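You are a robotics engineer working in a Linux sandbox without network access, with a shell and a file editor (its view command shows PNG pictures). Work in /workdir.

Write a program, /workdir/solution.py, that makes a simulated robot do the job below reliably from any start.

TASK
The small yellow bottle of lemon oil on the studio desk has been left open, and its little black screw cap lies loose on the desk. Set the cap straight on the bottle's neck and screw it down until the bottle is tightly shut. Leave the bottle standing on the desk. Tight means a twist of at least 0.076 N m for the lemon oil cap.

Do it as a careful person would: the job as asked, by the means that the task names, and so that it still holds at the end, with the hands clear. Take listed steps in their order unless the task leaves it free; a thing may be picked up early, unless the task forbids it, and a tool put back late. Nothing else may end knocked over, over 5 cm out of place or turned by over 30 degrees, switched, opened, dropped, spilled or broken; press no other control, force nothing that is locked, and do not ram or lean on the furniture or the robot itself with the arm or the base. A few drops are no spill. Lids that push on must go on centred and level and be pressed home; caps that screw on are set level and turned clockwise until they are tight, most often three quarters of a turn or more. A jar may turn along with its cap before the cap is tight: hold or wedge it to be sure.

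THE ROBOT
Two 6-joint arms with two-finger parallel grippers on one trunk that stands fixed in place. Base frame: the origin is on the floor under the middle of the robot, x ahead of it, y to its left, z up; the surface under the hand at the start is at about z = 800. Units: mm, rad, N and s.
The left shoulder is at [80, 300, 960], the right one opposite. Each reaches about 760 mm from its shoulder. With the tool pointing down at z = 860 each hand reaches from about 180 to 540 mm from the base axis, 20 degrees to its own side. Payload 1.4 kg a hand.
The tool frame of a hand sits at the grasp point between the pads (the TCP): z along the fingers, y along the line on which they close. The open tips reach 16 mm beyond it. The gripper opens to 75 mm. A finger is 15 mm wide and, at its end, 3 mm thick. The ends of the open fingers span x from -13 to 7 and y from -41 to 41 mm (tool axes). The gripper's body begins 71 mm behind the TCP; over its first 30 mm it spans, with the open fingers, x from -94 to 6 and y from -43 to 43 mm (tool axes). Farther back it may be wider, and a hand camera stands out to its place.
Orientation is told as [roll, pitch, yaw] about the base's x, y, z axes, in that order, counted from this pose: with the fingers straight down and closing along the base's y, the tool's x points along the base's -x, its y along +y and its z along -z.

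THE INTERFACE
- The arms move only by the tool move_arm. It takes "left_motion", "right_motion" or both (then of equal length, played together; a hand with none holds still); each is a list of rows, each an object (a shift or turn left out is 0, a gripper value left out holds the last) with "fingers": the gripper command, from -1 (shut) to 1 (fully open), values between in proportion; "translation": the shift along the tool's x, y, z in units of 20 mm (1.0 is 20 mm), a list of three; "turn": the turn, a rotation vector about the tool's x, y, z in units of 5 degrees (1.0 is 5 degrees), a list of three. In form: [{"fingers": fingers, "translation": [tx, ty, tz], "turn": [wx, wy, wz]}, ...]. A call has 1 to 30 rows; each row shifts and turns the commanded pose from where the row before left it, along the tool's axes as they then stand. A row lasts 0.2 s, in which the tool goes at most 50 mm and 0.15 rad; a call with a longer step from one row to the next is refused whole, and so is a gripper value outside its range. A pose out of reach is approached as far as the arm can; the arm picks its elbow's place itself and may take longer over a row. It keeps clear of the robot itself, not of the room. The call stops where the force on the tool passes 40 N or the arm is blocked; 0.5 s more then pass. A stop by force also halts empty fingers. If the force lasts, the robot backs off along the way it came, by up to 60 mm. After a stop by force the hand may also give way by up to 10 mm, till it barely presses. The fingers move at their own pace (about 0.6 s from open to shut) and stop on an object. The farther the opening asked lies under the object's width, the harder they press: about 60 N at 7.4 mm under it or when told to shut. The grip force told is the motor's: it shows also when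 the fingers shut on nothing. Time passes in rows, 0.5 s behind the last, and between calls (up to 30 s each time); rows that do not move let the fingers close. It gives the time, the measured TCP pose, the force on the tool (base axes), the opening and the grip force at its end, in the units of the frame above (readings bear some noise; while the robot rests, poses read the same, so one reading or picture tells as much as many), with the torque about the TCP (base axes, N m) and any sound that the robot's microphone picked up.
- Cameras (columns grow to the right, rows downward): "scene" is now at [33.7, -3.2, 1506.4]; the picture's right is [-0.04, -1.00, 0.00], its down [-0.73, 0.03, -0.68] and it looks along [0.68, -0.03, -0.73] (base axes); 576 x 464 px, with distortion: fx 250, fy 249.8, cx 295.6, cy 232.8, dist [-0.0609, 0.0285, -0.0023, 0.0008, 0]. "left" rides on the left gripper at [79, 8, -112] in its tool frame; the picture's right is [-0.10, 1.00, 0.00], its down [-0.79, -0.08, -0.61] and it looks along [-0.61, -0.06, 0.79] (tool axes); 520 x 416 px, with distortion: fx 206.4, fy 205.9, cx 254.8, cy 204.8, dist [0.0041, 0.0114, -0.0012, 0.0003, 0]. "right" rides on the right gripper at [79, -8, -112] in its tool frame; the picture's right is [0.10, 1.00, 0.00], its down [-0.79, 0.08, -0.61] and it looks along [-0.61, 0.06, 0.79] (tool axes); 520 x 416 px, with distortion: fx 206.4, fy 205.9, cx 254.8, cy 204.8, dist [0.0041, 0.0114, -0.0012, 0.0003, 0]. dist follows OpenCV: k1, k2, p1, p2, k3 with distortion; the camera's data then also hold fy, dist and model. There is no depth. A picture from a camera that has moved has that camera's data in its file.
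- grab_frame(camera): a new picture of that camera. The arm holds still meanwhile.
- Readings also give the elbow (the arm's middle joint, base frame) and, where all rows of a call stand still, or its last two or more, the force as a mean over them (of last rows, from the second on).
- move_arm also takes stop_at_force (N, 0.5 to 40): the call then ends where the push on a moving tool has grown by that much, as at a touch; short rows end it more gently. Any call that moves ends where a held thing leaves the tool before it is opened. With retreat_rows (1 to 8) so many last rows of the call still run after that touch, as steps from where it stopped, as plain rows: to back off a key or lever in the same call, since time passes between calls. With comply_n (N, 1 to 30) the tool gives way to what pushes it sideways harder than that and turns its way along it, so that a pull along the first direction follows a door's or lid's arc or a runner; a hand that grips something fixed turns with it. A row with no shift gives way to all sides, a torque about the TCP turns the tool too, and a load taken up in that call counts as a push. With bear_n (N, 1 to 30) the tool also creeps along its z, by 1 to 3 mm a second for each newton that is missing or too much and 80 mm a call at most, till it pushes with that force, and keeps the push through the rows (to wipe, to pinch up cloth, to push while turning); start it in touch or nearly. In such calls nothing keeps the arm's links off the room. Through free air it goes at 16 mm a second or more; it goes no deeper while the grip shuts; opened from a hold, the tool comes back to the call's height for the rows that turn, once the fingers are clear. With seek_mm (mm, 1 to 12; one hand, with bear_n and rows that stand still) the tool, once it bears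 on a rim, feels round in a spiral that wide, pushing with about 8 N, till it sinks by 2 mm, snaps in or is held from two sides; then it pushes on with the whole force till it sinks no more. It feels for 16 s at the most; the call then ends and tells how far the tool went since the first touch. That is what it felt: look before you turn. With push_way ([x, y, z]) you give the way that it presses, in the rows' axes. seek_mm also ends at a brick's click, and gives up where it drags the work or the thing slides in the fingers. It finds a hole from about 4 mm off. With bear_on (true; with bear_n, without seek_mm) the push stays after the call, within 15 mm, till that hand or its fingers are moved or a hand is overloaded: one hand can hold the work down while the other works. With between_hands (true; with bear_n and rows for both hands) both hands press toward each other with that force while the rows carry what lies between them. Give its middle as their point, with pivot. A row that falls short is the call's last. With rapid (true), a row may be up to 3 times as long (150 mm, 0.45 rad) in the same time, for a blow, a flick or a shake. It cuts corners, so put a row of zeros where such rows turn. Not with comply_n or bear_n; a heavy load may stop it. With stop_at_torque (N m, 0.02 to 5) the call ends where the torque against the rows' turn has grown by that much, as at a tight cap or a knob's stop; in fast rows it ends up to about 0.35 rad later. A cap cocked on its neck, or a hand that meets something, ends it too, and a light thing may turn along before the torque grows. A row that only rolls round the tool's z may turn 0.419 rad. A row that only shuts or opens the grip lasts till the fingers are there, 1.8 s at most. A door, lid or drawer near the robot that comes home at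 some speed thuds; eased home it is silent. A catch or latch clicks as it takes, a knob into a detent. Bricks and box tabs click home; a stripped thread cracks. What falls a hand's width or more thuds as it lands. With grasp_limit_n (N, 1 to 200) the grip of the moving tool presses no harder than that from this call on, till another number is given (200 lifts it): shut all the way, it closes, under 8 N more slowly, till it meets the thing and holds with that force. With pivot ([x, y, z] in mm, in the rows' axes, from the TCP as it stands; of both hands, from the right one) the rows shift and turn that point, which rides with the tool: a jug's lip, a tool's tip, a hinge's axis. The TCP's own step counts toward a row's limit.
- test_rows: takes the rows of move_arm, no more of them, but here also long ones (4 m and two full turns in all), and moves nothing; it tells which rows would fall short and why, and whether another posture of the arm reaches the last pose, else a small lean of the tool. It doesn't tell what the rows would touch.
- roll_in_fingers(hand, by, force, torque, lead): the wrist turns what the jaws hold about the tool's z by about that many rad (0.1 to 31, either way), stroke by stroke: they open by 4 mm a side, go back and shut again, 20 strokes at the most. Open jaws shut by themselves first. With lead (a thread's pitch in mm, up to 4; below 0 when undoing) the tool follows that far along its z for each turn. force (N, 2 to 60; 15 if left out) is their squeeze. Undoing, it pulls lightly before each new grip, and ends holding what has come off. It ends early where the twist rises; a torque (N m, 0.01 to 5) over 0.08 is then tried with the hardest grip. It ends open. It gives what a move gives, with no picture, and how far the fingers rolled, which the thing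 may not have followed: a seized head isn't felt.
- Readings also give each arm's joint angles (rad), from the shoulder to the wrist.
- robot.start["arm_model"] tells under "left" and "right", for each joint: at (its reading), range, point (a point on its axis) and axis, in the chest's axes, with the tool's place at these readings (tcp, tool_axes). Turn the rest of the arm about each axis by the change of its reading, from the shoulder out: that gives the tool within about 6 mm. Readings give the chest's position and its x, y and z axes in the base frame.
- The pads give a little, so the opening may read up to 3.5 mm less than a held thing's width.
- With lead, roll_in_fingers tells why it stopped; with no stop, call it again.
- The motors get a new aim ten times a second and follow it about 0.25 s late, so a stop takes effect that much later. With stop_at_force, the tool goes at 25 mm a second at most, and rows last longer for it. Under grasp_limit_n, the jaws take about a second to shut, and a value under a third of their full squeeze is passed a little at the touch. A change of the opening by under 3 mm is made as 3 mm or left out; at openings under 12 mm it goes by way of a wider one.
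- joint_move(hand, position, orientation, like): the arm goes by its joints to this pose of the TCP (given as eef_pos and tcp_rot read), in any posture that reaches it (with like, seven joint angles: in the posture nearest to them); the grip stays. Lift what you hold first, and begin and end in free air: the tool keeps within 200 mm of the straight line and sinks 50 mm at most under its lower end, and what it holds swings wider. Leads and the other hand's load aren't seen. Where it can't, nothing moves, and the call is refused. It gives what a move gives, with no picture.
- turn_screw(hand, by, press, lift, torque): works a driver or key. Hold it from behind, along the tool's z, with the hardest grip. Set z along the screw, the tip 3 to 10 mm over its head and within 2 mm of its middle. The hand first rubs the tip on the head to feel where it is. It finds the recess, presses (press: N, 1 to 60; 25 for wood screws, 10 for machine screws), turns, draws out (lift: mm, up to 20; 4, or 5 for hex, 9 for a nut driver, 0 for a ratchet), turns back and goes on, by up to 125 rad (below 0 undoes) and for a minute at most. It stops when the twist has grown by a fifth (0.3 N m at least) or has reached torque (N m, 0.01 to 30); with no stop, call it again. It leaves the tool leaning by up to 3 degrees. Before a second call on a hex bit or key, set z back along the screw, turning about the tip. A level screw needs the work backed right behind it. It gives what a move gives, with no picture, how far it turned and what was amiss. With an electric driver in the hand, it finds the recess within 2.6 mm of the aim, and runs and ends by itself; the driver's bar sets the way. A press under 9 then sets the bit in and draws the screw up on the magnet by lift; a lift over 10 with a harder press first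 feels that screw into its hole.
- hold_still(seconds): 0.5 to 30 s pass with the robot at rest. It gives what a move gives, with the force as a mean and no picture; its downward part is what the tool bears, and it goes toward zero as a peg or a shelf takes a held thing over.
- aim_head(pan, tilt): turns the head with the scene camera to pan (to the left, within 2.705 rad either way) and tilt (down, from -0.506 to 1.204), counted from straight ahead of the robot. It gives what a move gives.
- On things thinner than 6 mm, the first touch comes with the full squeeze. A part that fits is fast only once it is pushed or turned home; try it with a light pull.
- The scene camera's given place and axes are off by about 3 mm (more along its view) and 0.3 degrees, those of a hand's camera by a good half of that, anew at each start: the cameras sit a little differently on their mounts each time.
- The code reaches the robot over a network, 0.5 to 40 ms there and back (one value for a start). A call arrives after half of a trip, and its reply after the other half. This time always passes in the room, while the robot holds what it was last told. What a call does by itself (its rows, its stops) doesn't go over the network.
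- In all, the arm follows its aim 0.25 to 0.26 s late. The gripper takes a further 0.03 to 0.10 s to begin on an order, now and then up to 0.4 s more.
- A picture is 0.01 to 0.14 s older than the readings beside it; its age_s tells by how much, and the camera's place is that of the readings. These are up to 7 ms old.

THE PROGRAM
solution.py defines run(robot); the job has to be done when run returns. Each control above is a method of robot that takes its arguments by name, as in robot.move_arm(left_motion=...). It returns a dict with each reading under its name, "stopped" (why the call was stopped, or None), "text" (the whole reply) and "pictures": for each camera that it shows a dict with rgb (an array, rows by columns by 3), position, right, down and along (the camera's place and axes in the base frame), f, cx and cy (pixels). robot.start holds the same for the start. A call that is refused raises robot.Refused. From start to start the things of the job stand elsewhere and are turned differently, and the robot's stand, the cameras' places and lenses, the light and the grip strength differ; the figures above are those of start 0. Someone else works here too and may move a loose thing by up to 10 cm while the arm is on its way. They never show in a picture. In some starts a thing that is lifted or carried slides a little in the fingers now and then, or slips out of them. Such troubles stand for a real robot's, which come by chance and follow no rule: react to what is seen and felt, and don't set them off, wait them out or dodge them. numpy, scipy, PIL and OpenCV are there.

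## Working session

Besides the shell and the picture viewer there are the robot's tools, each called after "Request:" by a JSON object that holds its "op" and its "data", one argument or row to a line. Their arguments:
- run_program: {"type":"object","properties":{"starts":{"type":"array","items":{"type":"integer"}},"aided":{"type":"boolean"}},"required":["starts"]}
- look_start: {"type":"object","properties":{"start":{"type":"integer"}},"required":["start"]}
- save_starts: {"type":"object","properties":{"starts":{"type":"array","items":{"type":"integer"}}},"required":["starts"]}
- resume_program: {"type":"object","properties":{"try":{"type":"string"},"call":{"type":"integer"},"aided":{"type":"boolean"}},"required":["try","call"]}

Start 0 reads:
time: 0.0
left_eef_pos: [397.8, 300.9, 885.1]
left_tcp_rot: [-0.007, -0.004, 0.0]
left_ft_force: [-1.1, 0.4, -0.2]
left_ft_torque: [0.03, -0.01, 0.0]
left_gripper_width: 74.9
left_gripper_force: 0.0
left_joint angles: [-0.005, 0.466, 0.0, 1.628, 1.044, 1.564, -0.005]
left_elbow: [199.0, 301.0, 1196.0]
right_eef_pos: [397.0, -297.4, 884.0]
right_tcp_rot: [0.005, 0.002, 0.011]
right_ft_force: [-0.3, 0.6, 0.0]
right_ft_torque: [0.03, 0.0, -0.01]
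right_gripper_width: 74.9
right_gripper_force: 0.1
right_joint angles: [0.005, 0.468, 0.0, 1.628, 1.045, 1.566, -0.005]
right_elbow: [198.7, -299.0, 1196.0]
chest position: [0.0, 0.1, 960.1]
chest axes: [[1.0, 0.0, 0.0], [0.0, 1.0, 0.0], [0.0, 0.0, 1.0]]
head pan, tilt: [-0.04, 0.819]
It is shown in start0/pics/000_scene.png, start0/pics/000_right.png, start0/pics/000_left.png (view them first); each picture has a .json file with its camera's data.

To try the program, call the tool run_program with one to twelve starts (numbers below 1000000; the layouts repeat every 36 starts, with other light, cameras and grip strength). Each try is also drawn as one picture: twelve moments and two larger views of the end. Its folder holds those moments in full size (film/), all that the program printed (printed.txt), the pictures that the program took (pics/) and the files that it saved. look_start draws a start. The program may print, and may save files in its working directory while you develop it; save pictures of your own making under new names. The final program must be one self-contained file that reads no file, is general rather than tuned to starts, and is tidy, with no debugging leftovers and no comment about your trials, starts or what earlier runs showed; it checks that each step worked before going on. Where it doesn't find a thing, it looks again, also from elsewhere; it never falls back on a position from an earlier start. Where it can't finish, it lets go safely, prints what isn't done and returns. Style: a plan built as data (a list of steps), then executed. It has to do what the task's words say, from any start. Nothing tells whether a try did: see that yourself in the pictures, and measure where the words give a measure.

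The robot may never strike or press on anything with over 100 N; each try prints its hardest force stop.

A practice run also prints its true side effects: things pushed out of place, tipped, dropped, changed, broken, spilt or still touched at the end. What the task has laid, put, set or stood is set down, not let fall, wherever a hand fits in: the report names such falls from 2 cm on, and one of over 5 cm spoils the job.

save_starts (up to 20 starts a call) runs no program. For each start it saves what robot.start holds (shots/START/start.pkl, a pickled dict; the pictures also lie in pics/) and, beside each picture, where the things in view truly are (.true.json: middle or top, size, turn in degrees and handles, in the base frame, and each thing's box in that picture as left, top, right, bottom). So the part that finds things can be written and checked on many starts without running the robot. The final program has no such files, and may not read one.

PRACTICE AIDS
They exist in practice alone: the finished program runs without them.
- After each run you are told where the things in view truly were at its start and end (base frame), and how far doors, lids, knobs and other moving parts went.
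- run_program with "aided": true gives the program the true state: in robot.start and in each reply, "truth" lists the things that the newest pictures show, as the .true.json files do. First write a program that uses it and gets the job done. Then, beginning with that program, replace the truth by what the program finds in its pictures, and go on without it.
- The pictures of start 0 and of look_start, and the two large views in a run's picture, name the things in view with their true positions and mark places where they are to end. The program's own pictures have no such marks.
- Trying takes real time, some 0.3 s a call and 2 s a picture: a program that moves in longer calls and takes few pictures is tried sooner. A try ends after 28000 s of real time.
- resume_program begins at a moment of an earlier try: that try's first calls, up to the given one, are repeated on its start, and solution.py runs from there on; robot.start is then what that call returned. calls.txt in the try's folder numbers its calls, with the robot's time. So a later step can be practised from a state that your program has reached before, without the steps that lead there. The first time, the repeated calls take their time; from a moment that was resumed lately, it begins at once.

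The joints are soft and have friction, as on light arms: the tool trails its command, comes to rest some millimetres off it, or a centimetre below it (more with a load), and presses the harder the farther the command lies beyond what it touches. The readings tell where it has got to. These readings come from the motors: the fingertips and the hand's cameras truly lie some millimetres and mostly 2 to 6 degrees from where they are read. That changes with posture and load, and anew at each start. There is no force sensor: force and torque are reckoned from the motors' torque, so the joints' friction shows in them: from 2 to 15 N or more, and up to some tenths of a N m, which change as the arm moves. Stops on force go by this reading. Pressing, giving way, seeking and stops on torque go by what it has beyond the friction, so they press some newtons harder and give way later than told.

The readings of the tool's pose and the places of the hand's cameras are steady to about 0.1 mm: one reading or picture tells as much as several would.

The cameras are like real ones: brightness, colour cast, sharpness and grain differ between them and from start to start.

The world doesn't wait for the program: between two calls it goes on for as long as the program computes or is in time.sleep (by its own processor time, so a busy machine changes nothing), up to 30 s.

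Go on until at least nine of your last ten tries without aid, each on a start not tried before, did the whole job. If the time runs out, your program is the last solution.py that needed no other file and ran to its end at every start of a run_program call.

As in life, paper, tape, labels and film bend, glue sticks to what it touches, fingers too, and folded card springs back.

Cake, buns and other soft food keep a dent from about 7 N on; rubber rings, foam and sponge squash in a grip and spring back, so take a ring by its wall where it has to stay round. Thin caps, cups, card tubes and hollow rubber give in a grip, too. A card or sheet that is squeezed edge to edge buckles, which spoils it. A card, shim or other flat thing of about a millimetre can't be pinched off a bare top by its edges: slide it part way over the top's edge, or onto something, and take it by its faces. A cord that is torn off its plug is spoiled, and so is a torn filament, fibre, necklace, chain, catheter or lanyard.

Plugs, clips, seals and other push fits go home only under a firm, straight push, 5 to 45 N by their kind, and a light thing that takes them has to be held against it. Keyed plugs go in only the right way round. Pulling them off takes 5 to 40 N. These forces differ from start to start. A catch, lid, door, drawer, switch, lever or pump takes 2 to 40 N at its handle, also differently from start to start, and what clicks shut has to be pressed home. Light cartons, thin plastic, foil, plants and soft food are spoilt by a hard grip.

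```bash
cd /workdir; ls -laR . | head -50; cat start0/pics/*.json; nproc; python3 -c "import cv2, scipy, numpy; print(cv2.__version__, scipy.__version__, numpy.__version__)"
```

```text
.:
total 16
drwxr-xr-x  4 agent agent 4096 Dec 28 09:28 .
drwxr-xr-x 22 root  root  4096 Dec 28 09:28 ..
drwxr-xr-x  2 agent agent 4096 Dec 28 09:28 pics
drwxr-xr-x  3 agent agent 4096 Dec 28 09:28 start0

./pics:
total 8
drwxr-xr-x 2 agent agent 4096 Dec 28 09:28 .
drwxr-xr-x 4 agent agent 4096 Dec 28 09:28 ..

./start0:
total 12
drwxr-xr-x 3 agent agent 4096 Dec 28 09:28 .
drwxr-xr-x 4 agent agent 4096 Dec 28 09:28 ..
drwxr-xr-x 2 agent agent 4096 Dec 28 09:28 pics

./start0/pics:
total 1064
drwxr-xr-x 2 agent agent   4096 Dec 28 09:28 .
drwxr-xr-x 3 agent agent   4096 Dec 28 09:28 ..
-rw-r--r-- 1 agent agent    275 Jan  1  1970 000_left.json
-rw-r--r-- 1 agent agent 306088 Jan  1  1970 000_left.png
-rw-r--r-- 1 agent agent    273 Jan  1  1970 000_right.json
-rw-r--r-- 1 agent agent 303222 Jan  1  1970 000_right.png
-rw-r--r-- 1 agent agent    273 Jan  1  1970 000_scene.json
-rw-r--r-- 1 agent agent 453813 Jan  1  1970 000_scene.png
{"position": [318.9, 309.5, 996.7], "right": [0.0978, 0.9952, -0.0073], "down": [0.7843, -0.0726, 0.6161], "along": [0.6126, -0.0661, -0.7876], "f": 206.4, "cx": 254.8, "cy": 204.8, "fy": 205.9, "dist": [0.0041, 0.0114, -0.0012, 0.0003, 0], "model": "radial", "age_s": 0.019}{"position": [317.7, -307.5, 996.9], "right": [-0.1076, 0.9942, 0.0054], "down": [0.7871, 0.0818, 0.6115], "along": [0.6075, 0.0701, -0.7913], "f": 206.4, "cx": 254.8, "cy": 204.8, "fy": 205.9, "dist": [0.0041, 0.0114, -0.0012, 0.0003, 0], "model": "radial", "age_s": 0.05}{"position": [33.7, -3.2, 1506.4], "right": [-0.0404, -0.9992, 0.0], "down": [-0.729, 0.0295, -0.6838], "along": [0.6833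, -0.0276, -0.7296], "f": 250.0, "cx": 295.6, "cy": 232.8, "fy": 249.8, "dist": [-0.0609, 0.0285, -0.0023, 0.0008, 0], "model": "radial", "age_s": 0.034}2
4.12.0 1.16.1 2.3.5
```

View /workdir/start0/pics/000_scene.png

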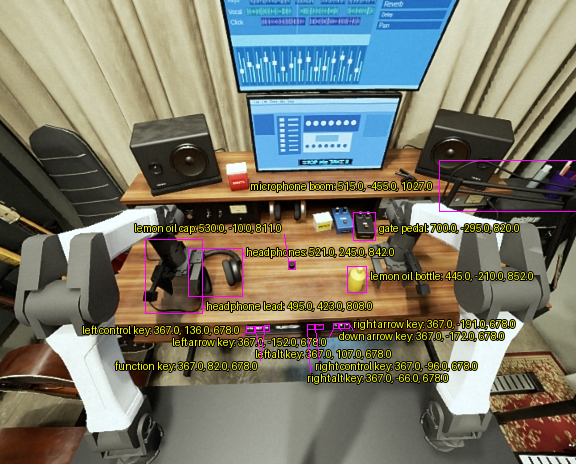

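View /workdir/start0/pics/000_right.png

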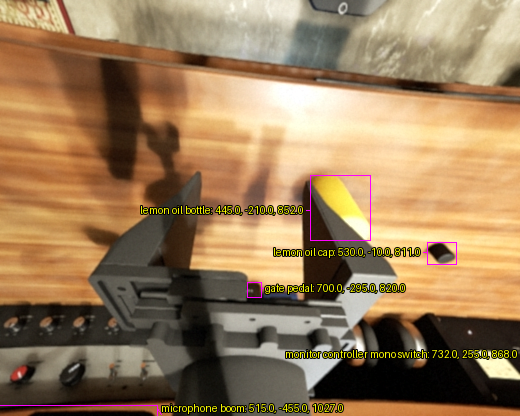

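View /workdir/start0/pics/000_left.png

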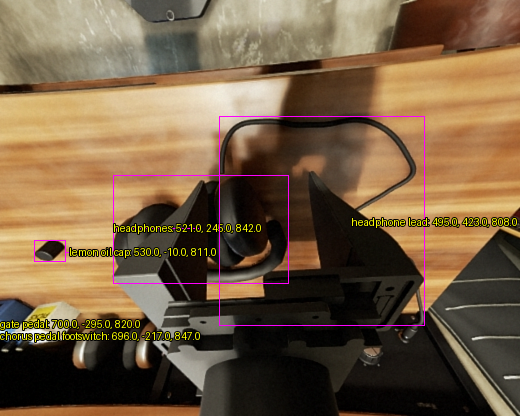

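Request:
{"op": "save_starts", "data": {
  "starts": [0,1,2,3,4,5,6,7,8,9,10,11,12,13,14,15,16,17,18,19]
}}

```text
shots/0: start.pkl, pics/000_scene.true.json, pics/000_right.true.json, pics/000_left.true.json
shots/1: start.pkl, pics/000_scene.true.json, pics/000_right.true.json, pics/000_left.true.json
shots/2: start.pkl, pics/000_scene.true.json, pics/000_right.true.json, pics/000_left.true.json
shots/3: start.pkl, pics/000_scene.true.json, pics/000_right.true.json, pics/000_left.true.json
shots/4: start.pkl, pics/000_scene.true.json, pics/000_right.true.json, pics/000_left.true.json
shots/5: start.pkl, pics/000_scene.true.json, pics/000_right.true.json, pics/000_left.true.json
shots/6: start.pkl, pics/000_scene.true.json, pics/000_right.true.json, pics/000_left.true.json
shots/7: start.pkl, pics/000_scene.true.json, pics/000_right.true.json, pics/000_left.true.json
shots/8: start.pkl, pics/000_scene.true.json, pics/000_right.true.json, pics/000_left.true.json
shots/9: start.pkl, pics/000_scene.true.json, pics/000_right.true.json, pics/000_left.true.json
shots/10: start.pkl, pics/000_scene.true.json, pics/000_right.true.json, pics/000_left.true.json
shots/11: start.pkl, pics/000_scene.true.json, pics/000_right.true.json, pics/000_left.true.json
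shots/12: start.pkl, pics/000_scene.true.json, pics/000_right.true.json, pics/000_left.true.json
shots/13: start.pkl, pics/000_scene.true.json, pics/000_right.true.json, pics/000_left.true.json
shots/14: start.pkl, pics/000_scene.true.json, pics/000_right.true.json, pics/000_left.true.json
shots/15: start.pkl, pics/000_scene.true.json, pics/000_right.true.json, pics/000_left.true.json
shots/16: start.pkl, pics/000_scene.true.json, pics/000_right.true.json, pics/000_left.true.json
shots/17: start.pkl, pics/000_scene.true.json, pics/000_right.true.json, pics/000_left.true.json
shots/18: start.pkl, pics/000_scene.true.json, pics/000_right.true.json, pics/000_left.true.json
shots/19: start.pkl, pics/000_scene.true.json, pics/000_right.true.json, pics/000_left.true.json
```

```bash
cd /workdir; ls shots/0 shots/0/pics; cat shots/0/pics/000_scene.true.json; echo; python3 -c "
import pickle,pprint
s=pickle.load(open('shots/0/start.pkl','rb'))
for k,v in s.items():
    if k=='pictures':
        for c,p in v.items(): print(c,{a:(b if a!='rgb' else b.shape) for a,b in p.items()})
    else: print(k,':',v)
"
```

```text
shots/0:
pics
start.pkl

shots/0/pics:
000_left.json
000_left.png
000_left.true.json
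000_right.json
000_right.png
000_right.true.json
000_scene.json
000_scene.png
000_scene.true.json
{"time_s": 0.0, "things": [{"name": "lemon oil bottle", "centre": [445.0, -210.0, 852.0], "size": [46.0, 46.0, 104.0], "yaw": 68.0, "tilt": 0, "foot_top_z": [800.0, 904.0], "box": [347, 266, 366, 292]}, {"name": "headphones", "centre": [521.0, 245.0, 842.0], "size": [178.0, 194.0, 90.0], "yaw": -70.0, "tilt": 1, "foot_top_z": [796.0, 889.0], "box": [188, 248, 242, 296]}, {"name": "headphone lead", "centre": [495.0, 423.0, 808.0], "corners": [[690.0, 530.0, 842.0], [690.0, 530.0, 842.0], [374.0, 309.0, 803.0], [403.0, 267.0, 831.0]], "top_z": 846.0, "box": [145, 239, 202, 313]}, {"name": "right arrow key", "centre": [367.0, -191.0, 678.0], "handles": [[367.0, -191.0, 681.0]], "moves": "slides", "axis": [0.0, 0.0, -1.0], "now": -0.0, "shut_open": [0.0, 2.0], "box": [344, 323, 349, 328]}, {"name": "down arrow key", "centre": [367.0, -172.0, 678.0], "handles": [[367.0, -172.0, 681.0]], "moves": "slides", "axis": [0.0, 0.0, -1.0], "now": -0.0, "shut_open": [0.0, 2.0], "box": [339, 323, 344, 328]}, {"name": "microphone boom", "centre": [515.0, -455.0, 1027.0], "handles": [[480.0, -550.0, 1142.0]], "moves": "turns", "axis": [0.94, -0.34, 0.0], "pivot": [438.0, -667.0, 1150.0], "now": -0.0, "shut_open": [-5.0, 45.0], "box": [439, 160, 596, 211]}, {"name": "left arrow key", "centre": [367.0, -152.0, 678.0], "handles": [[367.0, -152.0, 681.0]], "moves": "slides", "axis": [0.0, 0.0, -1.0], "now": -0.0, "shut_open": [0.0, 2.0], "box": [333, 323, 338, 328]}, {"name": "left control key", "centre": [367.0, 136.0, 678.0], "handles": [[367.0, 136.0, 681.0]], "moves": "slides", "axis": [0.0, 0.0, -1.0], "now": -0.0, "shut_open": [0.0, 2.0], "box": [246, 326, 254, 332]}, {"name": "left alt key",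 "centre": [367.0, 107.0, 678.0], "handles": [[367.0, 107.0, 681.0]], "moves": "slides", "axis": [0.0, 0.0, -1.0], "now": -0.0, "shut_open": [0.0, 2.0], "box": [255, 326, 263, 331]}, {"name": "right control key", "centre": [367.0, -96.0, 678.0], "handles": [[367.0, -96.0, 681.0]], "moves": "slides", "axis": [0.0, 0.0, -1.0], "now": -0.0, "shut_open": [0.0, 2.0], "box": [315, 324, 323, 329]}, {"name": "function key", "centre": [367.0, 82.0, 678.0], "handles": [[367.0, 82.0, 681.0]], "moves": "slides", "axis": [0.0, 0.0, -1.0], "now": -0.0, "shut_open": [0.0, 2.0], "box": [264, 325, 269, 331]}, {"name": "gate pedal", "centre": [700.0, -295.0, 820.0], "size": [66.0, 115.0, 40.0], "yaw": -95.0, "tilt": 0, "foot_top_z": [800.0, 840.0], "box": [353, 212, 375, 240]}, {"name": "right alt key", "centre": [367.0, -66.0, 678.0], "handles": [[367.0, -66.0, 681.0]], "moves": "slides", "axis": [0.0, 0.0, -1.0], "now": -0.0, "shut_open": [0.0, 2.0], "box": [307, 324, 314, 329]}, {"name": "chorus pedal footswitch", "centre": [696.0, -217.0, 847.0], "handles": [[696.0, -217.0, 853.0]], "moves": "slides", "axis": [0.0, 0.0, -1.0], "now": -0.0, "shut_open": [0.0, 4.0]}, {"name": "lemon oil cap", "centre": [530.0, -10.0, 811.0], "size": [22.0, 22.0, 22.0], "yaw": -90.0, "tilt": 0, "foot_top_z": [800.0, 822.0], "box": [288, 261, 295, 269]}, {"name": "monitor controller mono switch", "centre": [732.0, 255.0, 868.0], "handles": [[728.0, 255.0, 866.0]], "moves": "turns", "axis": [0.0, 1.0, 0.0], "pivot": [745.0, 255.0, 872.0], "now": -0.0, "shut_open": [0.0, 38.0]}]}
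stopped : None
text : time: 0.0
left_eef_pos: [397.8, 300.9, 885.1]
left_tcp_rot: [-0.007, -0.004, 0.0]
left_ft_force: [-1.1, 0.4, -0.2]
left_ft_torque: [0.03, -0.01, 0.0]
left_gripper_width: 74.9
left_gripper_force: 0.0
left_joint angles: [-0.005, 0.466, 0.0, 1.628, 1.044, 1.564, -0.005]
left_elbow: [199.0, 301.0, 1196.0]
right_eef_pos: [397.0, -297.4, 884.0]
right_tcp_rot: [0.005, 0.002, 0.011]
right_ft_force: [-0.3, 0.6, 0.0]
right_ft_torque: [0.03, 0.0, -0.01]
right_gripper_width: 74.9
right_gripper_force: 0.1
right_joint angles: [0.005, 0.468, 0.0, 1.628, 1.045, 1.566, -0.005]
right_elbow: [198.7, -299.0, 1196.0]
chest position: [0.0, 0.1, 960.1]
chest axes: [[1.0, 0.0, 0.0], [0.0, 1.0, 0.0], [0.0, 0.0, 1.0]]
head pan, tilt: [-0.04, 0.819]
time : 0.0
left_eef_pos : [397.8, 300.9, 885.1]
left_tcp_rot : [-0.007, -0.004, 0.0]
left_ft_force : [-1.1, 0.4, -0.2]
left_ft_torque : [0.03, -0.01, 0.0]
left_gripper_width : 74.9
left_gripper_force : 0.0
left_joint angles : [-0.005, 0.466, 0.0, 1.628, 1.044, 1.564, -0.005]
left_elbow : [199.0, 301.0, 1196.0]
right_eef_pos : [397.0, -297.4, 884.0]
right_tcp_rot : [0.005, 0.002, 0.011]
right_ft_force : [-0.3, 0.6, 0.0]
right_ft_torque : [0.03, 0.0, -0.01]
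right_gripper_width : 74.9
right_gripper_force : 0.1
right_joint angles : [0.005, 0.468, 0.0, 1.628, 1.045, 1.566, -0.005]
right_elbow : [198.7, -299.0, 1196.0]
chest position : [0.0, 0.1, 960.1]
chest axes : [[1.0, 0.0, 0.0], [0.0, 1.0, 0.0], [0.0, 0.0, 1.0]]
head pan, tilt : [-0.04, 0.819]
scene {'position': array([  33.7,   -3.2, 1506.4]), 'right': array([-0.0404, -0.9992,  0.    ]), 'down': array([-0.729 ,  0.0295, -0.6838]), 'along': array([ 0.6833, -0.0276, -0.7296]), 'f': 250.0, 'cx': 295.6, 'cy': 232.8, 'fy': 249.8, 'dist': array([-0.0609,  0.0285, -0.0023,  0.0008,  0.    ]), 'model': 'radial', 'age_s': 0.034, 'rgb': (464, 576, 3)}
right {'position': array([ 317.7, -307.5,  996.9]), 'right': array([-0.1076,  0.9942,  0.0054]), 'down': array([0.7871, 0.0818, 0.6115]), 'along': array([ 0.6075,  0.0701, -0.7913]), 'f': 206.4, 'cx': 254.8, 'cy': 204.8, 'fy': 205.9, 'dist': array([ 0.0041,  0.0114, -0.0012,  0.0003,  0.    ]), 'model': 'radial', 'age_s': 0.05, 'rgb': (416, 520, 3)}
left {'position': array([318.9, 309.5, 996.7]), 'right': array([ 0.0978,  0.9952, -0.0073]), 'down': array([ 0.7843, -0.0726,  0.6161]), 'along': array([ 0.6126, -0.0661, -0.7876]), 'f': 206.4, 'cx': 254.8, 'cy': 204.8, 'fy': 205.9, 'dist': array([ 0.0041,  0.0114, -0.0012,  0.0003,  0.    ]), 'model': 'radial', 'age_s': 0.019, 'rgb': (416, 520, 3)}
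arm_model : {'left': {'at': [-0.00489, 0.46548, 0.0, 1.62787, 1.04406, 1.56364, -0.00524], 'range': [[-2.58309, 3.01942], [-1.53589, 2.05949], [0.0, 0.0], [0.03491, 3.05433], [-1.53589, 1.53589], [0.03491, 3.10669], [-2.05949, 2.05949]], 'point': [[60.0, 300.0, -40.9], [80.0, 300.1, 0.0], [80.0, 300.1, 0.0], [198.5, 300.6, 235.9], [440.8, 301.8, 165.6], [480.6, 302.0, 91.8], [441.2, 301.6, 56.3]], 'axis': [[0.0, 0.0, -1.0], [-0.0048, 1.0, 0.0], [0.0, 0.0, 0.0], [-0.0048, 1.0, 0.0], [-0.0048, 1.0, 0.0], [1.0, 0.0048, 0.0043], [-0.0043, 0.0071, 1.0]], 'slides': [False, False, False, False, False, False, False], 'tcp': [397.8, 300.7, -74.9], 'tool_axes': [[-1.0, 0.0004, -0.0043], [0.0004, 1.0, -0.0071], [0.0043, -0.0071, -1.0]]}, 'right': {'at': [0.00559, 0.46845, 0.0, 1.62857, 1.04615, 1.56504, -0.00471], 'range': [[-2.58309, 3.01942], [-1.53589, 2.05949], [0.0, 0.0], [0.03491, 3.05433], [-1.53589, 1.53589], [0.03491, 3.10669], [-2.05949, 2.05949]], 'point': [[60.0, -300.0, -40.9], [80.0, -299.9, 0.0], [80.0, -299.9, 0.0], [199.2, -299.2, 235.6], [441.2, -297.8, 164.4], [480.6, -297.6, 90.4], [441.0, -297.7, 55.1]], 'axis': [[0.0, 0.0, 1.0], [-0.0056, 1.0, 0.0], [0.0, 0.0, 0.0], [-0.0056, 1.0, 0.0], [-0.0056, 1.0, 0.0], [-1.0, -0.0056, 0.0014], [-0.0014, 0.0057, -1.0]], 'slides': [False, False, False, False, False, False, False], 'tcp': [396.8, -297.4, -75.8], 'tool_axes': [[-0.9999, -0.0103, 0.0014], [-0.0103, 0.9999, 0.0058], [-0.0014, 0.0057, -1.0]]}}
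```

Request:
{"op": "save_starts", "data": {
  "starts": [20,21,22,23,24,25,26,27,28,29,30,31,32,33,34,35]
}}

```text
shots/20: start.pkl, pics/000_scene.true.json, pics/000_right.true.json, pics/000_left.true.json
shots/21: start.pkl, pics/000_scene.true.json, pics/000_right.true.json, pics/000_left.true.json
shots/22: start.pkl, pics/000_scene.true.json, pics/000_right.true.json, pics/000_left.true.json
shots/23: start.pkl, pics/000_scene.true.json, pics/000_right.true.json, pics/000_left.true.json
shots/24: start.pkl, pics/000_scene.true.json, pics/000_right.true.json, pics/000_left.true.json
shots/25: start.pkl, pics/000_scene.true.json, pics/000_right.true.json, pics/000_left.true.json
shots/26: start.pkl, pics/000_scene.true.json, pics/000_right.true.json, pics/000_left.true.json
shots/27: start.pkl, pics/000_scene.true.json, pics/000_right.true.json, pics/000_left.true.json
shots/28: start.pkl, pics/000_scene.true.json, pics/000_right.true.json, pics/000_left.true.json
shots/29: start.pkl, pics/000_scene.true.json, pics/000_right.true.json, pics/000_left.true.json
shots/30: start.pkl, pics/000_scene.true.json, pics/000_right.true.json, pics/000_left.true.json
shots/31: start.pkl, pics/000_scene.true.json, pics/000_right.true.json, pics/000_left.true.json
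shots/32: start.pkl, pics/000_scene.true.json, pics/000_right.true.json, pics/000_left.true.json
shots/33: start.pkl, pics/000_scene.true.json, pics/000_right.true.json, pics/000_left.true.json
shots/34: start.pkl, pics/000_scene.true.json, pics/000_right.true.json, pics/000_left.true.json
shots/35: start.pkl, pics/000_scene.true.json, pics/000_right.true.json, pics/000_left.true.json
```

```bash
cd /workdir; cat > tab.py <<'E'
import json,pickle,numpy as np
for i in range(36):
    s=pickle.load(open(f'shots/{i}/start.pkl','rb'))
    T={}
    for c in ['scene','left','right']:
        for t in json.load(open(f'shots/{i}/pics/000_{c}.true.json'))['things']: T.setdefault(t['name'],t)
    b=T.get('lemon oil bottle');c=T.get('lemon oil cap');h=T.get('headphones')
    print(i,b and (b['centre'],b['size'],b['tilt']),c and (c['centre'],c['size'],c['tilt']),h and (h['centre'],h['yaw']),s['left_eef_pos'],s['right_eef_pos'],s['head pan, tilt'],s['chest position'])
E
python3 tab.py
python3 -c "
from PIL import Image
for k in range(4):
    im=Image.new('RGB',(3*640,3*400))
    for j in range(9):
        a=Image.open(f'shots/{k*9+j}/pics/000_scene.png').crop((130,150,450,350)).resize((640,400),Image.LANCZOS)
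        im.paste(a,((j%3)*640,(j//3)*400))
    im.save(f'pics/m{k}.png')
"
```

```text
0 ([445.0, -210.0, 852.0], [46.0, 46.0, 104.0], 0) ([530.0, -10.0, 811.0], [22.0, 22.0, 22.0], 0) ([521.0, 245.0, 842.0], -70.0) [397.8, 300.9, 885.1] [397.0, -297.4, 884.0] [-0.04, 0.819] [0.0, 0.1, 960.1]
1 ([545.0, -114.0, 852.0], [46.0, 46.0, 104.0], 0) None ([471.0, 245.0, 842.0], -70.0) [308.6, 298.1, 886.7] [398.8, -300.4, 885.7] [-0.138, 0.7] [0.0, 0.1, 960.1]
2 ([358.0, -119.0, 852.0], [46.0, 46.0, 104.0], 0) None ([421.0, 295.0, 842.0], -70.0) [307.4, 301.9, 885.5] [388.2, -222.3, 884.9] [-0.248, 1.15] [0.0, -0.0, 960.1]
3 ([553.0, -2.0, 852.0], [46.0, 46.0, 104.0], 0) None ([421.0, 295.0, 842.0], -70.0) [306.0, 298.3, 884.4] [387.2, -222.6, 883.0] [0.335, 0.976] [-0.0, 0.2, 960.0]
4 ([504.0, 7.0, 852.0], [46.0, 46.0, 104.0], 0) ([430.0, 40.0, 811.0], [22.0, 22.0, 22.0], 0) ([421.0, 295.0, 842.0], -70.0) [302.2, 302.2, 889.7] [387.7, -221.9, 884.9] [0.197, 1.023] [0.1, 0.0, 960.1]
5 ([401.0, -48.0, 852.0], [46.0, 46.0, 104.0], 0) ([480.0, 40.0, 811.0], [22.0, 22.0, 22.0], 0) ([471.0, 295.0, 842.0], -70.0) [307.9, 298.8, 885.0] [305.7, -300.2, 883.9] [-0.136, 1.049] [0.1, -0.0, 960.0]
6 ([436.0, -10.0, 852.0], [46.0, 46.0, 104.0], 0) ([530.0, 90.0, 811.0], [22.0, 22.0, 22.0], 0) ([521.0, 345.0, 842.0], -70.0) [394.2, 300.8, 889.3] [308.4, -300.3, 884.3] [0.342, 1.157] [-0.2, -0.0, 959.7]
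7 ([565.0, -177.0, 852.0], [46.0, 46.0, 104.0], 0) None ([521.0, 295.0, 842.0], -70.0) [398.8, 298.3, 885.7] [306.6, -299.6, 884.3] [-0.316, 0.789] [0.1, 0.0, 959.8]
8 ([407.0, 6.0, 852.0], [46.0, 46.0, 104.0], 0) ([480.0, 40.0, 811.0], [22.0, 22.0, 22.0], 0) ([471.0, 295.0, 842.0], -70.0) [305.8, 298.3, 884.6] [306.0, -300.9, 884.4] [-0.307, 1.03] [0.1, -0.0, 960.0]
9 ([442.0, -82.0, 852.0], [46.0, 46.0, 104.0], 0) ([480.0, 90.0, 811.0], [22.0, 22.0, 22.0], 0) ([471.0, 345.0, 842.0], -70.0) [305.5, 300.1, 884.6] [306.3, -300.0, 884.3] [0.047, 0.81] [-0.1, 0.1, 960.1]
10 ([496.0, -151.0, 852.0], [46.0, 46.0, 104.0], 0) None ([471.0, 245.0, 842.0], -70.0) [308.1, 300.9, 886.4] [399.0, -299.6, 885.9] [0.007, 1.065] [0.1, 0.0, 960.0]
11 ([587.0, -44.0, 852.0], [46.0, 46.0, 104.0], 0) ([480.0, 40.0, 811.0], [22.0, 22.0, 22.0], 0) ([471.0, 295.0, 842.0], -70.0) [306.8, 299.9, 884.9] [303.6, -300.0, 884.7] [-0.288, 1.08] [0.1, 0.1, 959.9]
12 ([530.0, -104.0, 852.0], [46.0, 46.0, 104.0], 0) ([430.0, 90.0, 811.0], [22.0, 22.0, 22.0], 0) ([421.0, 345.0, 842.0], -70.0) [305.7, 299.5, 885.9] [299.3, -244.7, 884.6] [-0.37, 1.086] [-0.1, -0.0, 960.0]
13 ([408.0, -105.0, 852.0], [46.0, 46.0, 104.0], 0) ([430.0, 40.0, 811.0], [22.0, 22.0, 22.0], 0) ([421.0, 295.0, 842.0], -70.0) [306.7, 300.4, 884.5] [386.0, -223.2, 883.3] [-0.147, 1.201] [0.0, -0.1, 960.0]
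14 ([436.0, -47.0, 852.0], [46.0, 46.0, 104.0], 0) ([480.0, 40.0, 811.0], [22.0, 22.0, 22.0], 0) ([471.0, 295.0, 842.0], -70.0) [307.0, 298.0, 885.1] [305.8, -300.1, 884.0] [0.136, 1.023] [-0.2, 0.1, 960.0]
15 ([536.0, -16.0, 852.0], [46.0, 46.0, 104.0], 0) ([480.0, 40.0, 811.0], [22.0, 22.0, 22.0], 0) ([471.0, 295.0, 842.0], -70.0) [306.5, 300.4, 884.6] [307.2, -299.9, 884.2] [0.339, 0.84] [0.1, 0.0, 960.0]
16 ([398.0, -39.0, 852.0], [46.0, 46.0, 104.0], 0) ([480.0, 40.0, 811.0], [22.0, 22.0, 22.0], 0) ([471.0, 295.0, 842.0], -70.0) [306.6, 300.6, 884.1] [302.8, -300.1, 884.2] [-0.017, 1.138] [-0.1, 0.1, 960.2]
17 ([384.0, -41.0, 852.0], [46.0, 46.0, 104.0], 0) ([480.0, 40.0, 811.0], [22.0, 22.0, 22.0], 0) ([471.0, 295.0, 842.0], -70.0) [305.9, 298.0, 884.6] [303.1, -300.1, 884.4] [0.126, 0.955] [0.1, 0.1, 960.2]
18 ([420.0, -177.0, 852.0], [46.0, 46.0, 104.0], 0) None ([471.0, 245.0, 842.0], -70.0) [308.8, 300.6, 886.4] [398.1, -298.6, 885.4] [-0.288, 1.044] [0.1, -0.0, 960.0]
19 ([484.0, 21.0, 852.0], [46.0, 46.0, 104.0], 0) ([430.0, 40.0, 811.0], [22.0, 22.0, 22.0], 0) ([421.0, 295.0, 842.0], -70.0) [306.3, 297.9, 885.3] [388.4, -221.7, 884.8] [-0.227, 0.887] [0.0, -0.1, 960.1]
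20 ([510.0, -173.0, 852.0], [46.0, 46.0, 104.0], 0) ([530.0, 40.0, 811.0], [22.0, 22.0, 22.0], 0) ([521.0, 295.0, 842.0], -70.0) [396.3, 298.6, 887.6] [305.9, -300.3, 884.3] [-0.386, 1.012] [-0.0, -0.1, 960.0]
21 ([565.0, 72.0, 852.0], [46.0, 46.0, 104.0], 0) ([480.0, 90.0, 811.0], [22.0, 22.0, 22.0], 0) ([471.0, 345.0, 842.0], -70.0) [305.7, 300.7, 885.1] [303.0, -299.8, 884.1] [0.319, 0.918] [-0.1, 0.1, 960.1]
22 ([497.0, -28.0, 852.0], [46.0, 46.0, 104.0], 0) ([430.0, 40.0, 811.0], [22.0, 22.0, 22.0], 0) ([421.0, 295.0, 842.0], -70.0) [306.6, 302.3, 884.3] [388.6, -222.7, 882.6] [-0.321, 1.038] [-0.1, -0.2, 959.9]
23 ([445.0, -8.0, 852.0], [46.0, 46.0, 104.0], 0) ([530.0, 90.0, 811.0], [22.0, 22.0, 22.0], 0) ([521.0, 345.0, 842.0], -70.0) [399.2, 299.7, 886.1] [308.2, -298.7, 884.8] [0.265, 1.155] [0.1, -0.0, 960.0]
24 ([562.0, 17.0, 852.0], [46.0, 46.0, 104.0], 0) ([480.0, 90.0, 811.0], [22.0, 22.0, 22.0], 0) ([471.0, 345.0, 842.0], -70.0) [305.8, 301.9, 884.0] [306.4, -300.1, 884.2] [0.134, 1.059] [0.1, 0.0, 959.9]
25 ([525.0, 20.0, 852.0], [46.0, 46.0, 104.0], 0) ([430.0, 40.0, 811.0], [22.0, 22.0, 22.0], 0) ([421.0, 295.0, 842.0], -70.0) [307.1, 301.5, 885.4] [386.3, -220.8, 885.0] [0.063, 0.77] [0.0, 0.2, 960.1]
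26 ([500.0, -15.0, 852.0], [46.0, 46.0, 104.0], 0) ([430.0, 40.0, 811.0], [22.0, 22.0, 22.0], 0) ([421.0, 295.0, 842.0], -70.0) [305.6, 302.2, 888.7] [392.6, -221.5, 888.2] [-0.157, 1.073] [0.1, 0.1, 959.9]
27 ([487.0, -179.0, 852.0], [46.0, 46.0, 104.0], 0) ([530.0, -10.0, 811.0], [22.0, 22.0, 22.0], 0) ([521.0, 245.0, 842.0], -70.0) [396.9, 300.9, 885.9] [399.1, -299.7, 884.4] [0.134, 0.878] [-0.2, 0.0, 959.9]
28 ([517.0, -76.0, 852.0], [46.0, 46.0, 104.0], 0) ([430.0, 40.0, 811.0], [22.0, 22.0, 22.0], 0) ([421.0, 295.0, 842.0], -70.0) [305.4, 299.9, 887.2] [387.1, -222.5, 883.2] [0.284, 0.939] [0.0, -0.0, 959.9]
29 ([558.0, -14.0, 852.0], [46.0, 46.0, 104.0], 0) ([480.0, 40.0, 811.0], [22.0, 22.0, 22.0], 0) ([471.0, 295.0, 842.0], -70.0) [308.2, 300.2, 884.7] [306.8, -302.3, 884.3] [-0.29, 0.84] [0.0, -0.0, 960.1]
30 ([601.0, -69.0, 852.0], [46.0, 46.0, 104.0], 0) None ([521.0, 295.0, 842.0], -70.0) [398.5, 298.9, 885.7] [306.4, -298.0, 884.3] [-0.262, 0.717] [0.1, 0.1, 960.1]
31 ([439.0, -66.0, 852.0], [46.0, 46.0, 104.0], 0) ([530.0, -10.0, 811.0], [22.0, 22.0, 22.0], 0) ([521.0, 245.0, 842.0], -70.0) [397.2, 301.4, 884.5] [397.7, -303.0, 884.5] [-0.503, 0.908] [-0.0, 0.1, 960.0]
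32 ([505.0, -158.0, 852.0], [46.0, 46.0, 104.0], 0) ([480.0, 40.0, 811.0], [22.0, 22.0, 22.0], 0) ([471.0, 295.0, 842.0], -70.0) [305.5, 299.6, 885.1] [307.0, -299.4, 884.3] [-0.246, 0.932] [0.1, 0.2, 960.0]
33 ([432.0, 7.0, 852.0], [46.0, 46.0, 104.0], 0) ([480.0, 90.0, 811.0], [22.0, 22.0, 22.0], 0) ([471.0, 345.0, 842.0], -70.0) [306.4, 300.0, 884.6] [306.1, -298.3, 884.4] [-0.3, 1.122] [-0.0, -0.0, 959.9]
34 ([404.0, -168.0, 852.0], [46.0, 46.0, 104.0], 0) ([480.0, 40.0, 811.0], [22.0, 22.0, 22.0], 0) ([471.0, 295.0, 842.0], -70.0) [307.0, 297.7, 884.6] [306.0, -299.7, 884.4] [0.154, 0.948] [-0.1, 0.1, 959.9]
35 ([506.0, -184.0, 852.0], [46.0, 46.0, 104.0], 0) ([480.0, 40.0, 811.0], [22.0, 22.0, 22.0], 0) ([471.0, 295.0, 842.0], -70.0) [306.9, 298.6, 885.2] [306.3, -300.2, 884.2] [-0.054, 1.051] [-0.0, 0.1, 960.1]
```

View /workdir/pics/m0.png

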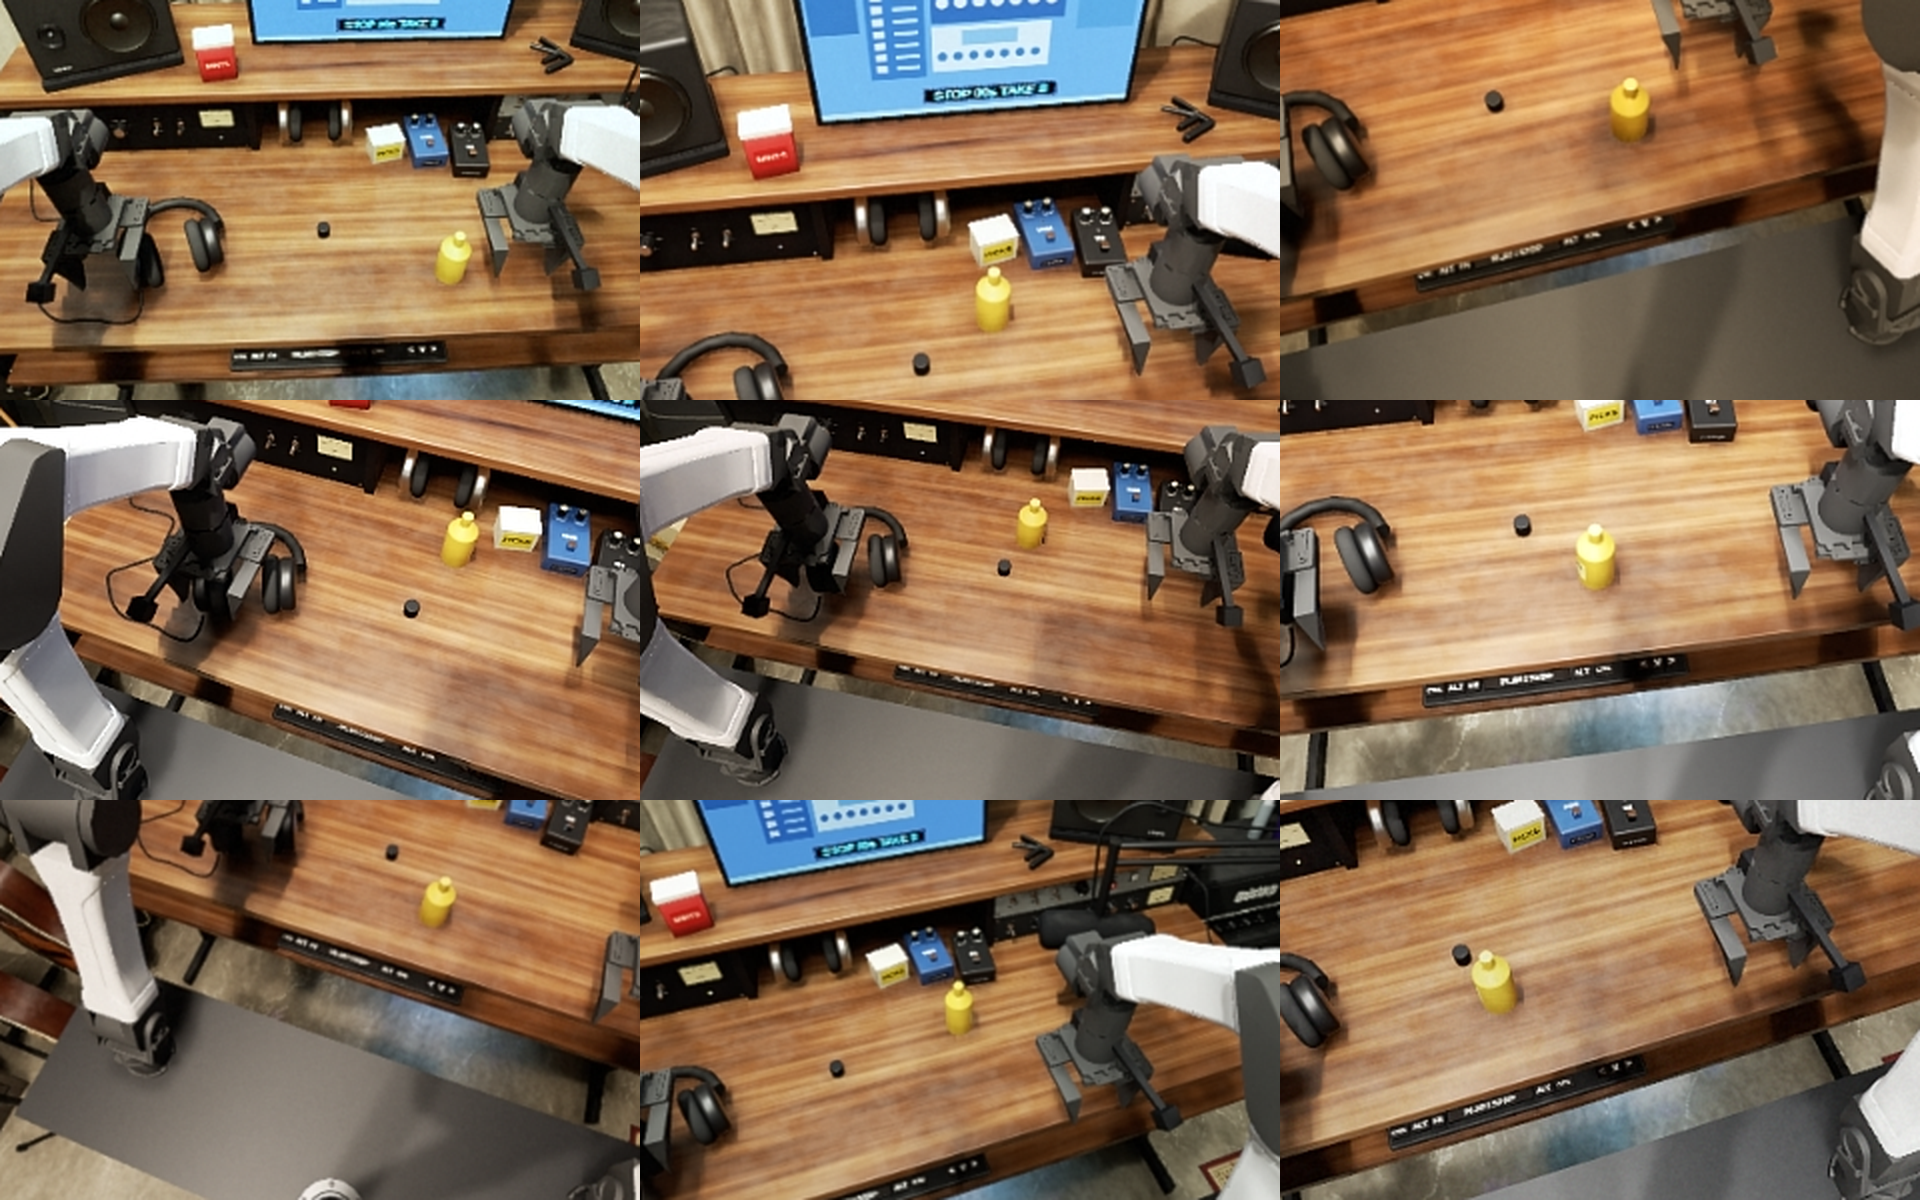

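```bash
cd /workdir; python3 -c "
from PIL import Image
im=Image.new('RGB',(4*520,3*416))
for j,(s,c) in enumerate([(2,'right'),(13,'right'),(18,'right'),(10,'right'),(34,'right'),(35,'right'),(27,'right'),(12,'right'),(2,'left'),(8,'left'),(21,'left'),(31,'left')]):
    a=Image.open(f'shots/{s}/pics/000_{c}.png')
    im.paste(a,((j%4)*520,(j//4)*416))
im.save('pics/h.png')
"; python3 - <<'E'
import json,pickle
names={}
for i in range(36):
    for c in ['scene','left','right']:
        for t in json.load(open(f'/workdir/shots/{i}/pics/000_{c}.true.json'))['things']:
            if 'key' in t['name']: continue
            names.setdefault(t['name'],{})[i]=t
for n,d in names.items():
    i=min(d); print(n,len(d),i,{k:v for k,v in d[i].items() if k in('centre','size','foot_top_z','yaw')})
for i in range(0,36,4):
    s=pickle.load(open(f'/workdir/shots/{i}/start.pkl','rb'))
    for c,p in s['pictures'].items(): print(i,c,p['f'],p['fy'],p['cx'],p['cy'],p['dist'],p['rgb'].shape,p['model'])
E
```

```text
lemon oil bottle 36 0 {'centre': [445.0, -210.0, 852.0], 'size': [46.0, 46.0, 104.0], 'yaw': 68.0, 'foot_top_z': [800.0, 904.0]}
headphones 36 0 {'centre': [521.0, 245.0, 842.0], 'size': [178.0, 194.0, 90.0], 'yaw': -70.0, 'foot_top_z': [796.0, 889.0]}
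headphone lead 36 0 {'centre': [495.0, 423.0, 808.0]}
microphone boom 36 0 {'centre': [515.0, -455.0, 1027.0]}
gate pedal 28 0 {'centre': [700.0, -295.0, 820.0], 'size': [66.0, 115.0, 40.0], 'yaw': -95.0, 'foot_top_z': [800.0, 840.0]}
chorus pedal footswitch 12 0 {'centre': [696.0, -217.0, 847.0]}
lemon oil cap 29 0 {'centre': [530.0, -10.0, 811.0], 'size': [22.0, 22.0, 22.0], 'yaw': -90.0, 'foot_top_z': [800.0, 822.0]}
monitor controller mono switch 1 0 {'centre': [732.0, 255.0, 868.0]}
gate pedal footswitch 15 1 {'centre': [616.0, -292.0, 847.0]}
gate pedal depth knob 10 1 {'centre': [683.0, -313.0, 848.0]}
gate pedal level knob 10 1 {'centre': [685.0, -283.0, 848.0]}
chorus pedal 13 1 {'centre': [680.0, -215.0, 820.0], 'size': [66.0, 115.0, 40.0], 'yaw': -86.0, 'foot_top_z': [800.0, 840.0]}
preamp power switch 9 2 {'centre': [632.0, -340.0, 911.0]}
pick box lid 8 3 {'centre': [620.0, -85.0, 849.0], 'size': [63.0, 48.0, 4.0], 'yaw': -78.0, 'foot_top_z': [847.0, 851.0]}
pick box 7 4 {'centre': [620.0, -85.0, 823.0], 'size': [60.0, 45.0, 47.0], 'yaw': -78.0, 'foot_top_z': [800.0, 847.0]}
chorus pedal depth knob 7 4 {'centre': [665.0, -178.0, 848.0]}
space bar 19 5 {'centre': [317.0, 60.0, 678.0]}
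computer mouse 2 6 {'centre': [440.0, -480.0, 679.0], 'size': [63.0, 112.0, 38.0], 'yaw': -98.0, 'foot_top_z': [660.0, 698.0]}
microphone arm 2 9 {'centre': [345.0, -629.0, 965.0]}
chorus pedal level knob 3 25 {'centre': [663.0, -148.0, 848.0]}
preamp phantom switch 1 26 {'centre': [632.0, -385.0, 902.0]}
monitor controller source dial 2 27 {'centre': [735.0, 370.0, 867.0]}
0 scene 250.0 249.8 295.6 232.8 [-0.0609  0.0285 -0.0023  0.0008  0.    ] (464, 576, 3) radial
0 right 206.4 205.9 254.8 204.8 [ 0.0041  0.0114 -0.0012  0.0003  0.    ] (416, 520, 3) radial
0 left 206.4 205.9 254.8 204.8 [ 0.0041  0.0114 -0.0012  0.0003  0.    ] (416, 520, 3) radial
4 scene 233.2 233.0 295.6 232.8 [-0.0609  0.0285 -0.0023  0.0008  0.    ] (464, 576, 3) radial
4 right 206.4 205.9 254.8 204.8 [ 0.0041  0.0114 -0.0012  0.0003  0.    ] (416, 520, 3) radial
4 left 206.4 205.9 254.8 204.8 [ 0.0041  0.0114 -0.0012  0.0003  0.    ] (416, 520, 3) radial
8 scene 302.3 302.1 295.6 232.8 [-0.0609  0.0285 -0.0023  0.0008  0.    ] (464, 576, 3) radial
8 right 206.4 205.9 254.8 204.8 [ 0.0041  0.0114 -0.0012  0.0003  0.    ] (416, 520, 3) radial
8 left 206.4 205.9 254.8 204.8 [ 0.0041  0.0114 -0.0012  0.0003  0.    ] (416, 520, 3) radial
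12 scene 281.4 281.2 295.6 232.8 [-0.0609  0.0285 -0.0023  0.0008  0.    ] (464, 576, 3) radial
12 right 206.4 205.9 254.8 204.8 [ 0.0041  0.0114 -0.0012  0.0003  0.    ] (416, 520, 3) radial
12 left 206.4 205.9 254.8 204.8 [ 0.0041  0.0114 -0.0012  0.0003  0.    ] (416, 520, 3) radial
16 scene 273.7 273.5 295.6 232.8 [-0.0609  0.0285 -0.0023  0.0008  0.    ] (464, 576, 3) radial
16 right 206.4 205.9 254.8 204.8 [ 0.0041  0.0114 -0.0012  0.0003  0.    ] (416, 520, 3) radial
16 left 206.4 205.9 254.8 204.8 [ 0.0041  0.0114 -0.0012  0.0003  0.    ] (416, 520, 3) radial
20 scene 266.6 266.4 295.6 232.8 [-0.0609  0.0285 -0.0023  0.0008  0.    ] (464, 576, 3) radial
20 right 206.4 205.9 254.8 204.8 [ 0.0041  0.0114 -0.0012  0.0003  0.    ] (416, 520, 3) radial
20 left 206.4 205.9 254.8 204.8 [ 0.0041  0.0114 -0.0012  0.0003  0.    ] (416, 520, 3) radial
24 scene 254.1 253.9 295.6 232.8 [-0.0609  0.0285 -0.0023  0.0008  0.    ] (464, 576, 3) radial
24 right 206.4 205.9 254.8 204.8 [ 0.0041  0.0114 -0.0012  0.0003  0.    ] (416, 520, 3) radial
24 left 206.4 205.9 254.8 204.8 [ 0.0041  0.0114 -0.0012  0.0003  0.    ] (416, 520, 3) radial
28 scene 240.1 239.9 295.6 232.8 [-0.0609  0.0285 -0.0023  0.0008  0.    ] (464, 576, 3) radial
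28 right 206.4 205.9 254.8 204.8 [ 0.0041  0.0114 -0.0012  0.0003  0.    ] (416, 520, 3) radial
28 left 206.4 205.9 254.8 204.8 [ 0.0041  0.0114 -0.0012  0.0003  0.    ] (416, 520, 3) radial
32 scene 297.0 296.7 295.6 232.8 [-0.0609  0.0285 -0.0023  0.0008  0.    ] (464, 576, 3) radial
32 right 206.4 205.9 254.8 204.8 [ 0.0041  0.0114 -0.0012  0.0003  0.    ] (416, 520, 3) radial
32 left 206.4 205.9 254.8 204.8 [ 0.0041  0.0114 -0.0012  0.0003  0.    ] (416, 520, 3) radial
```

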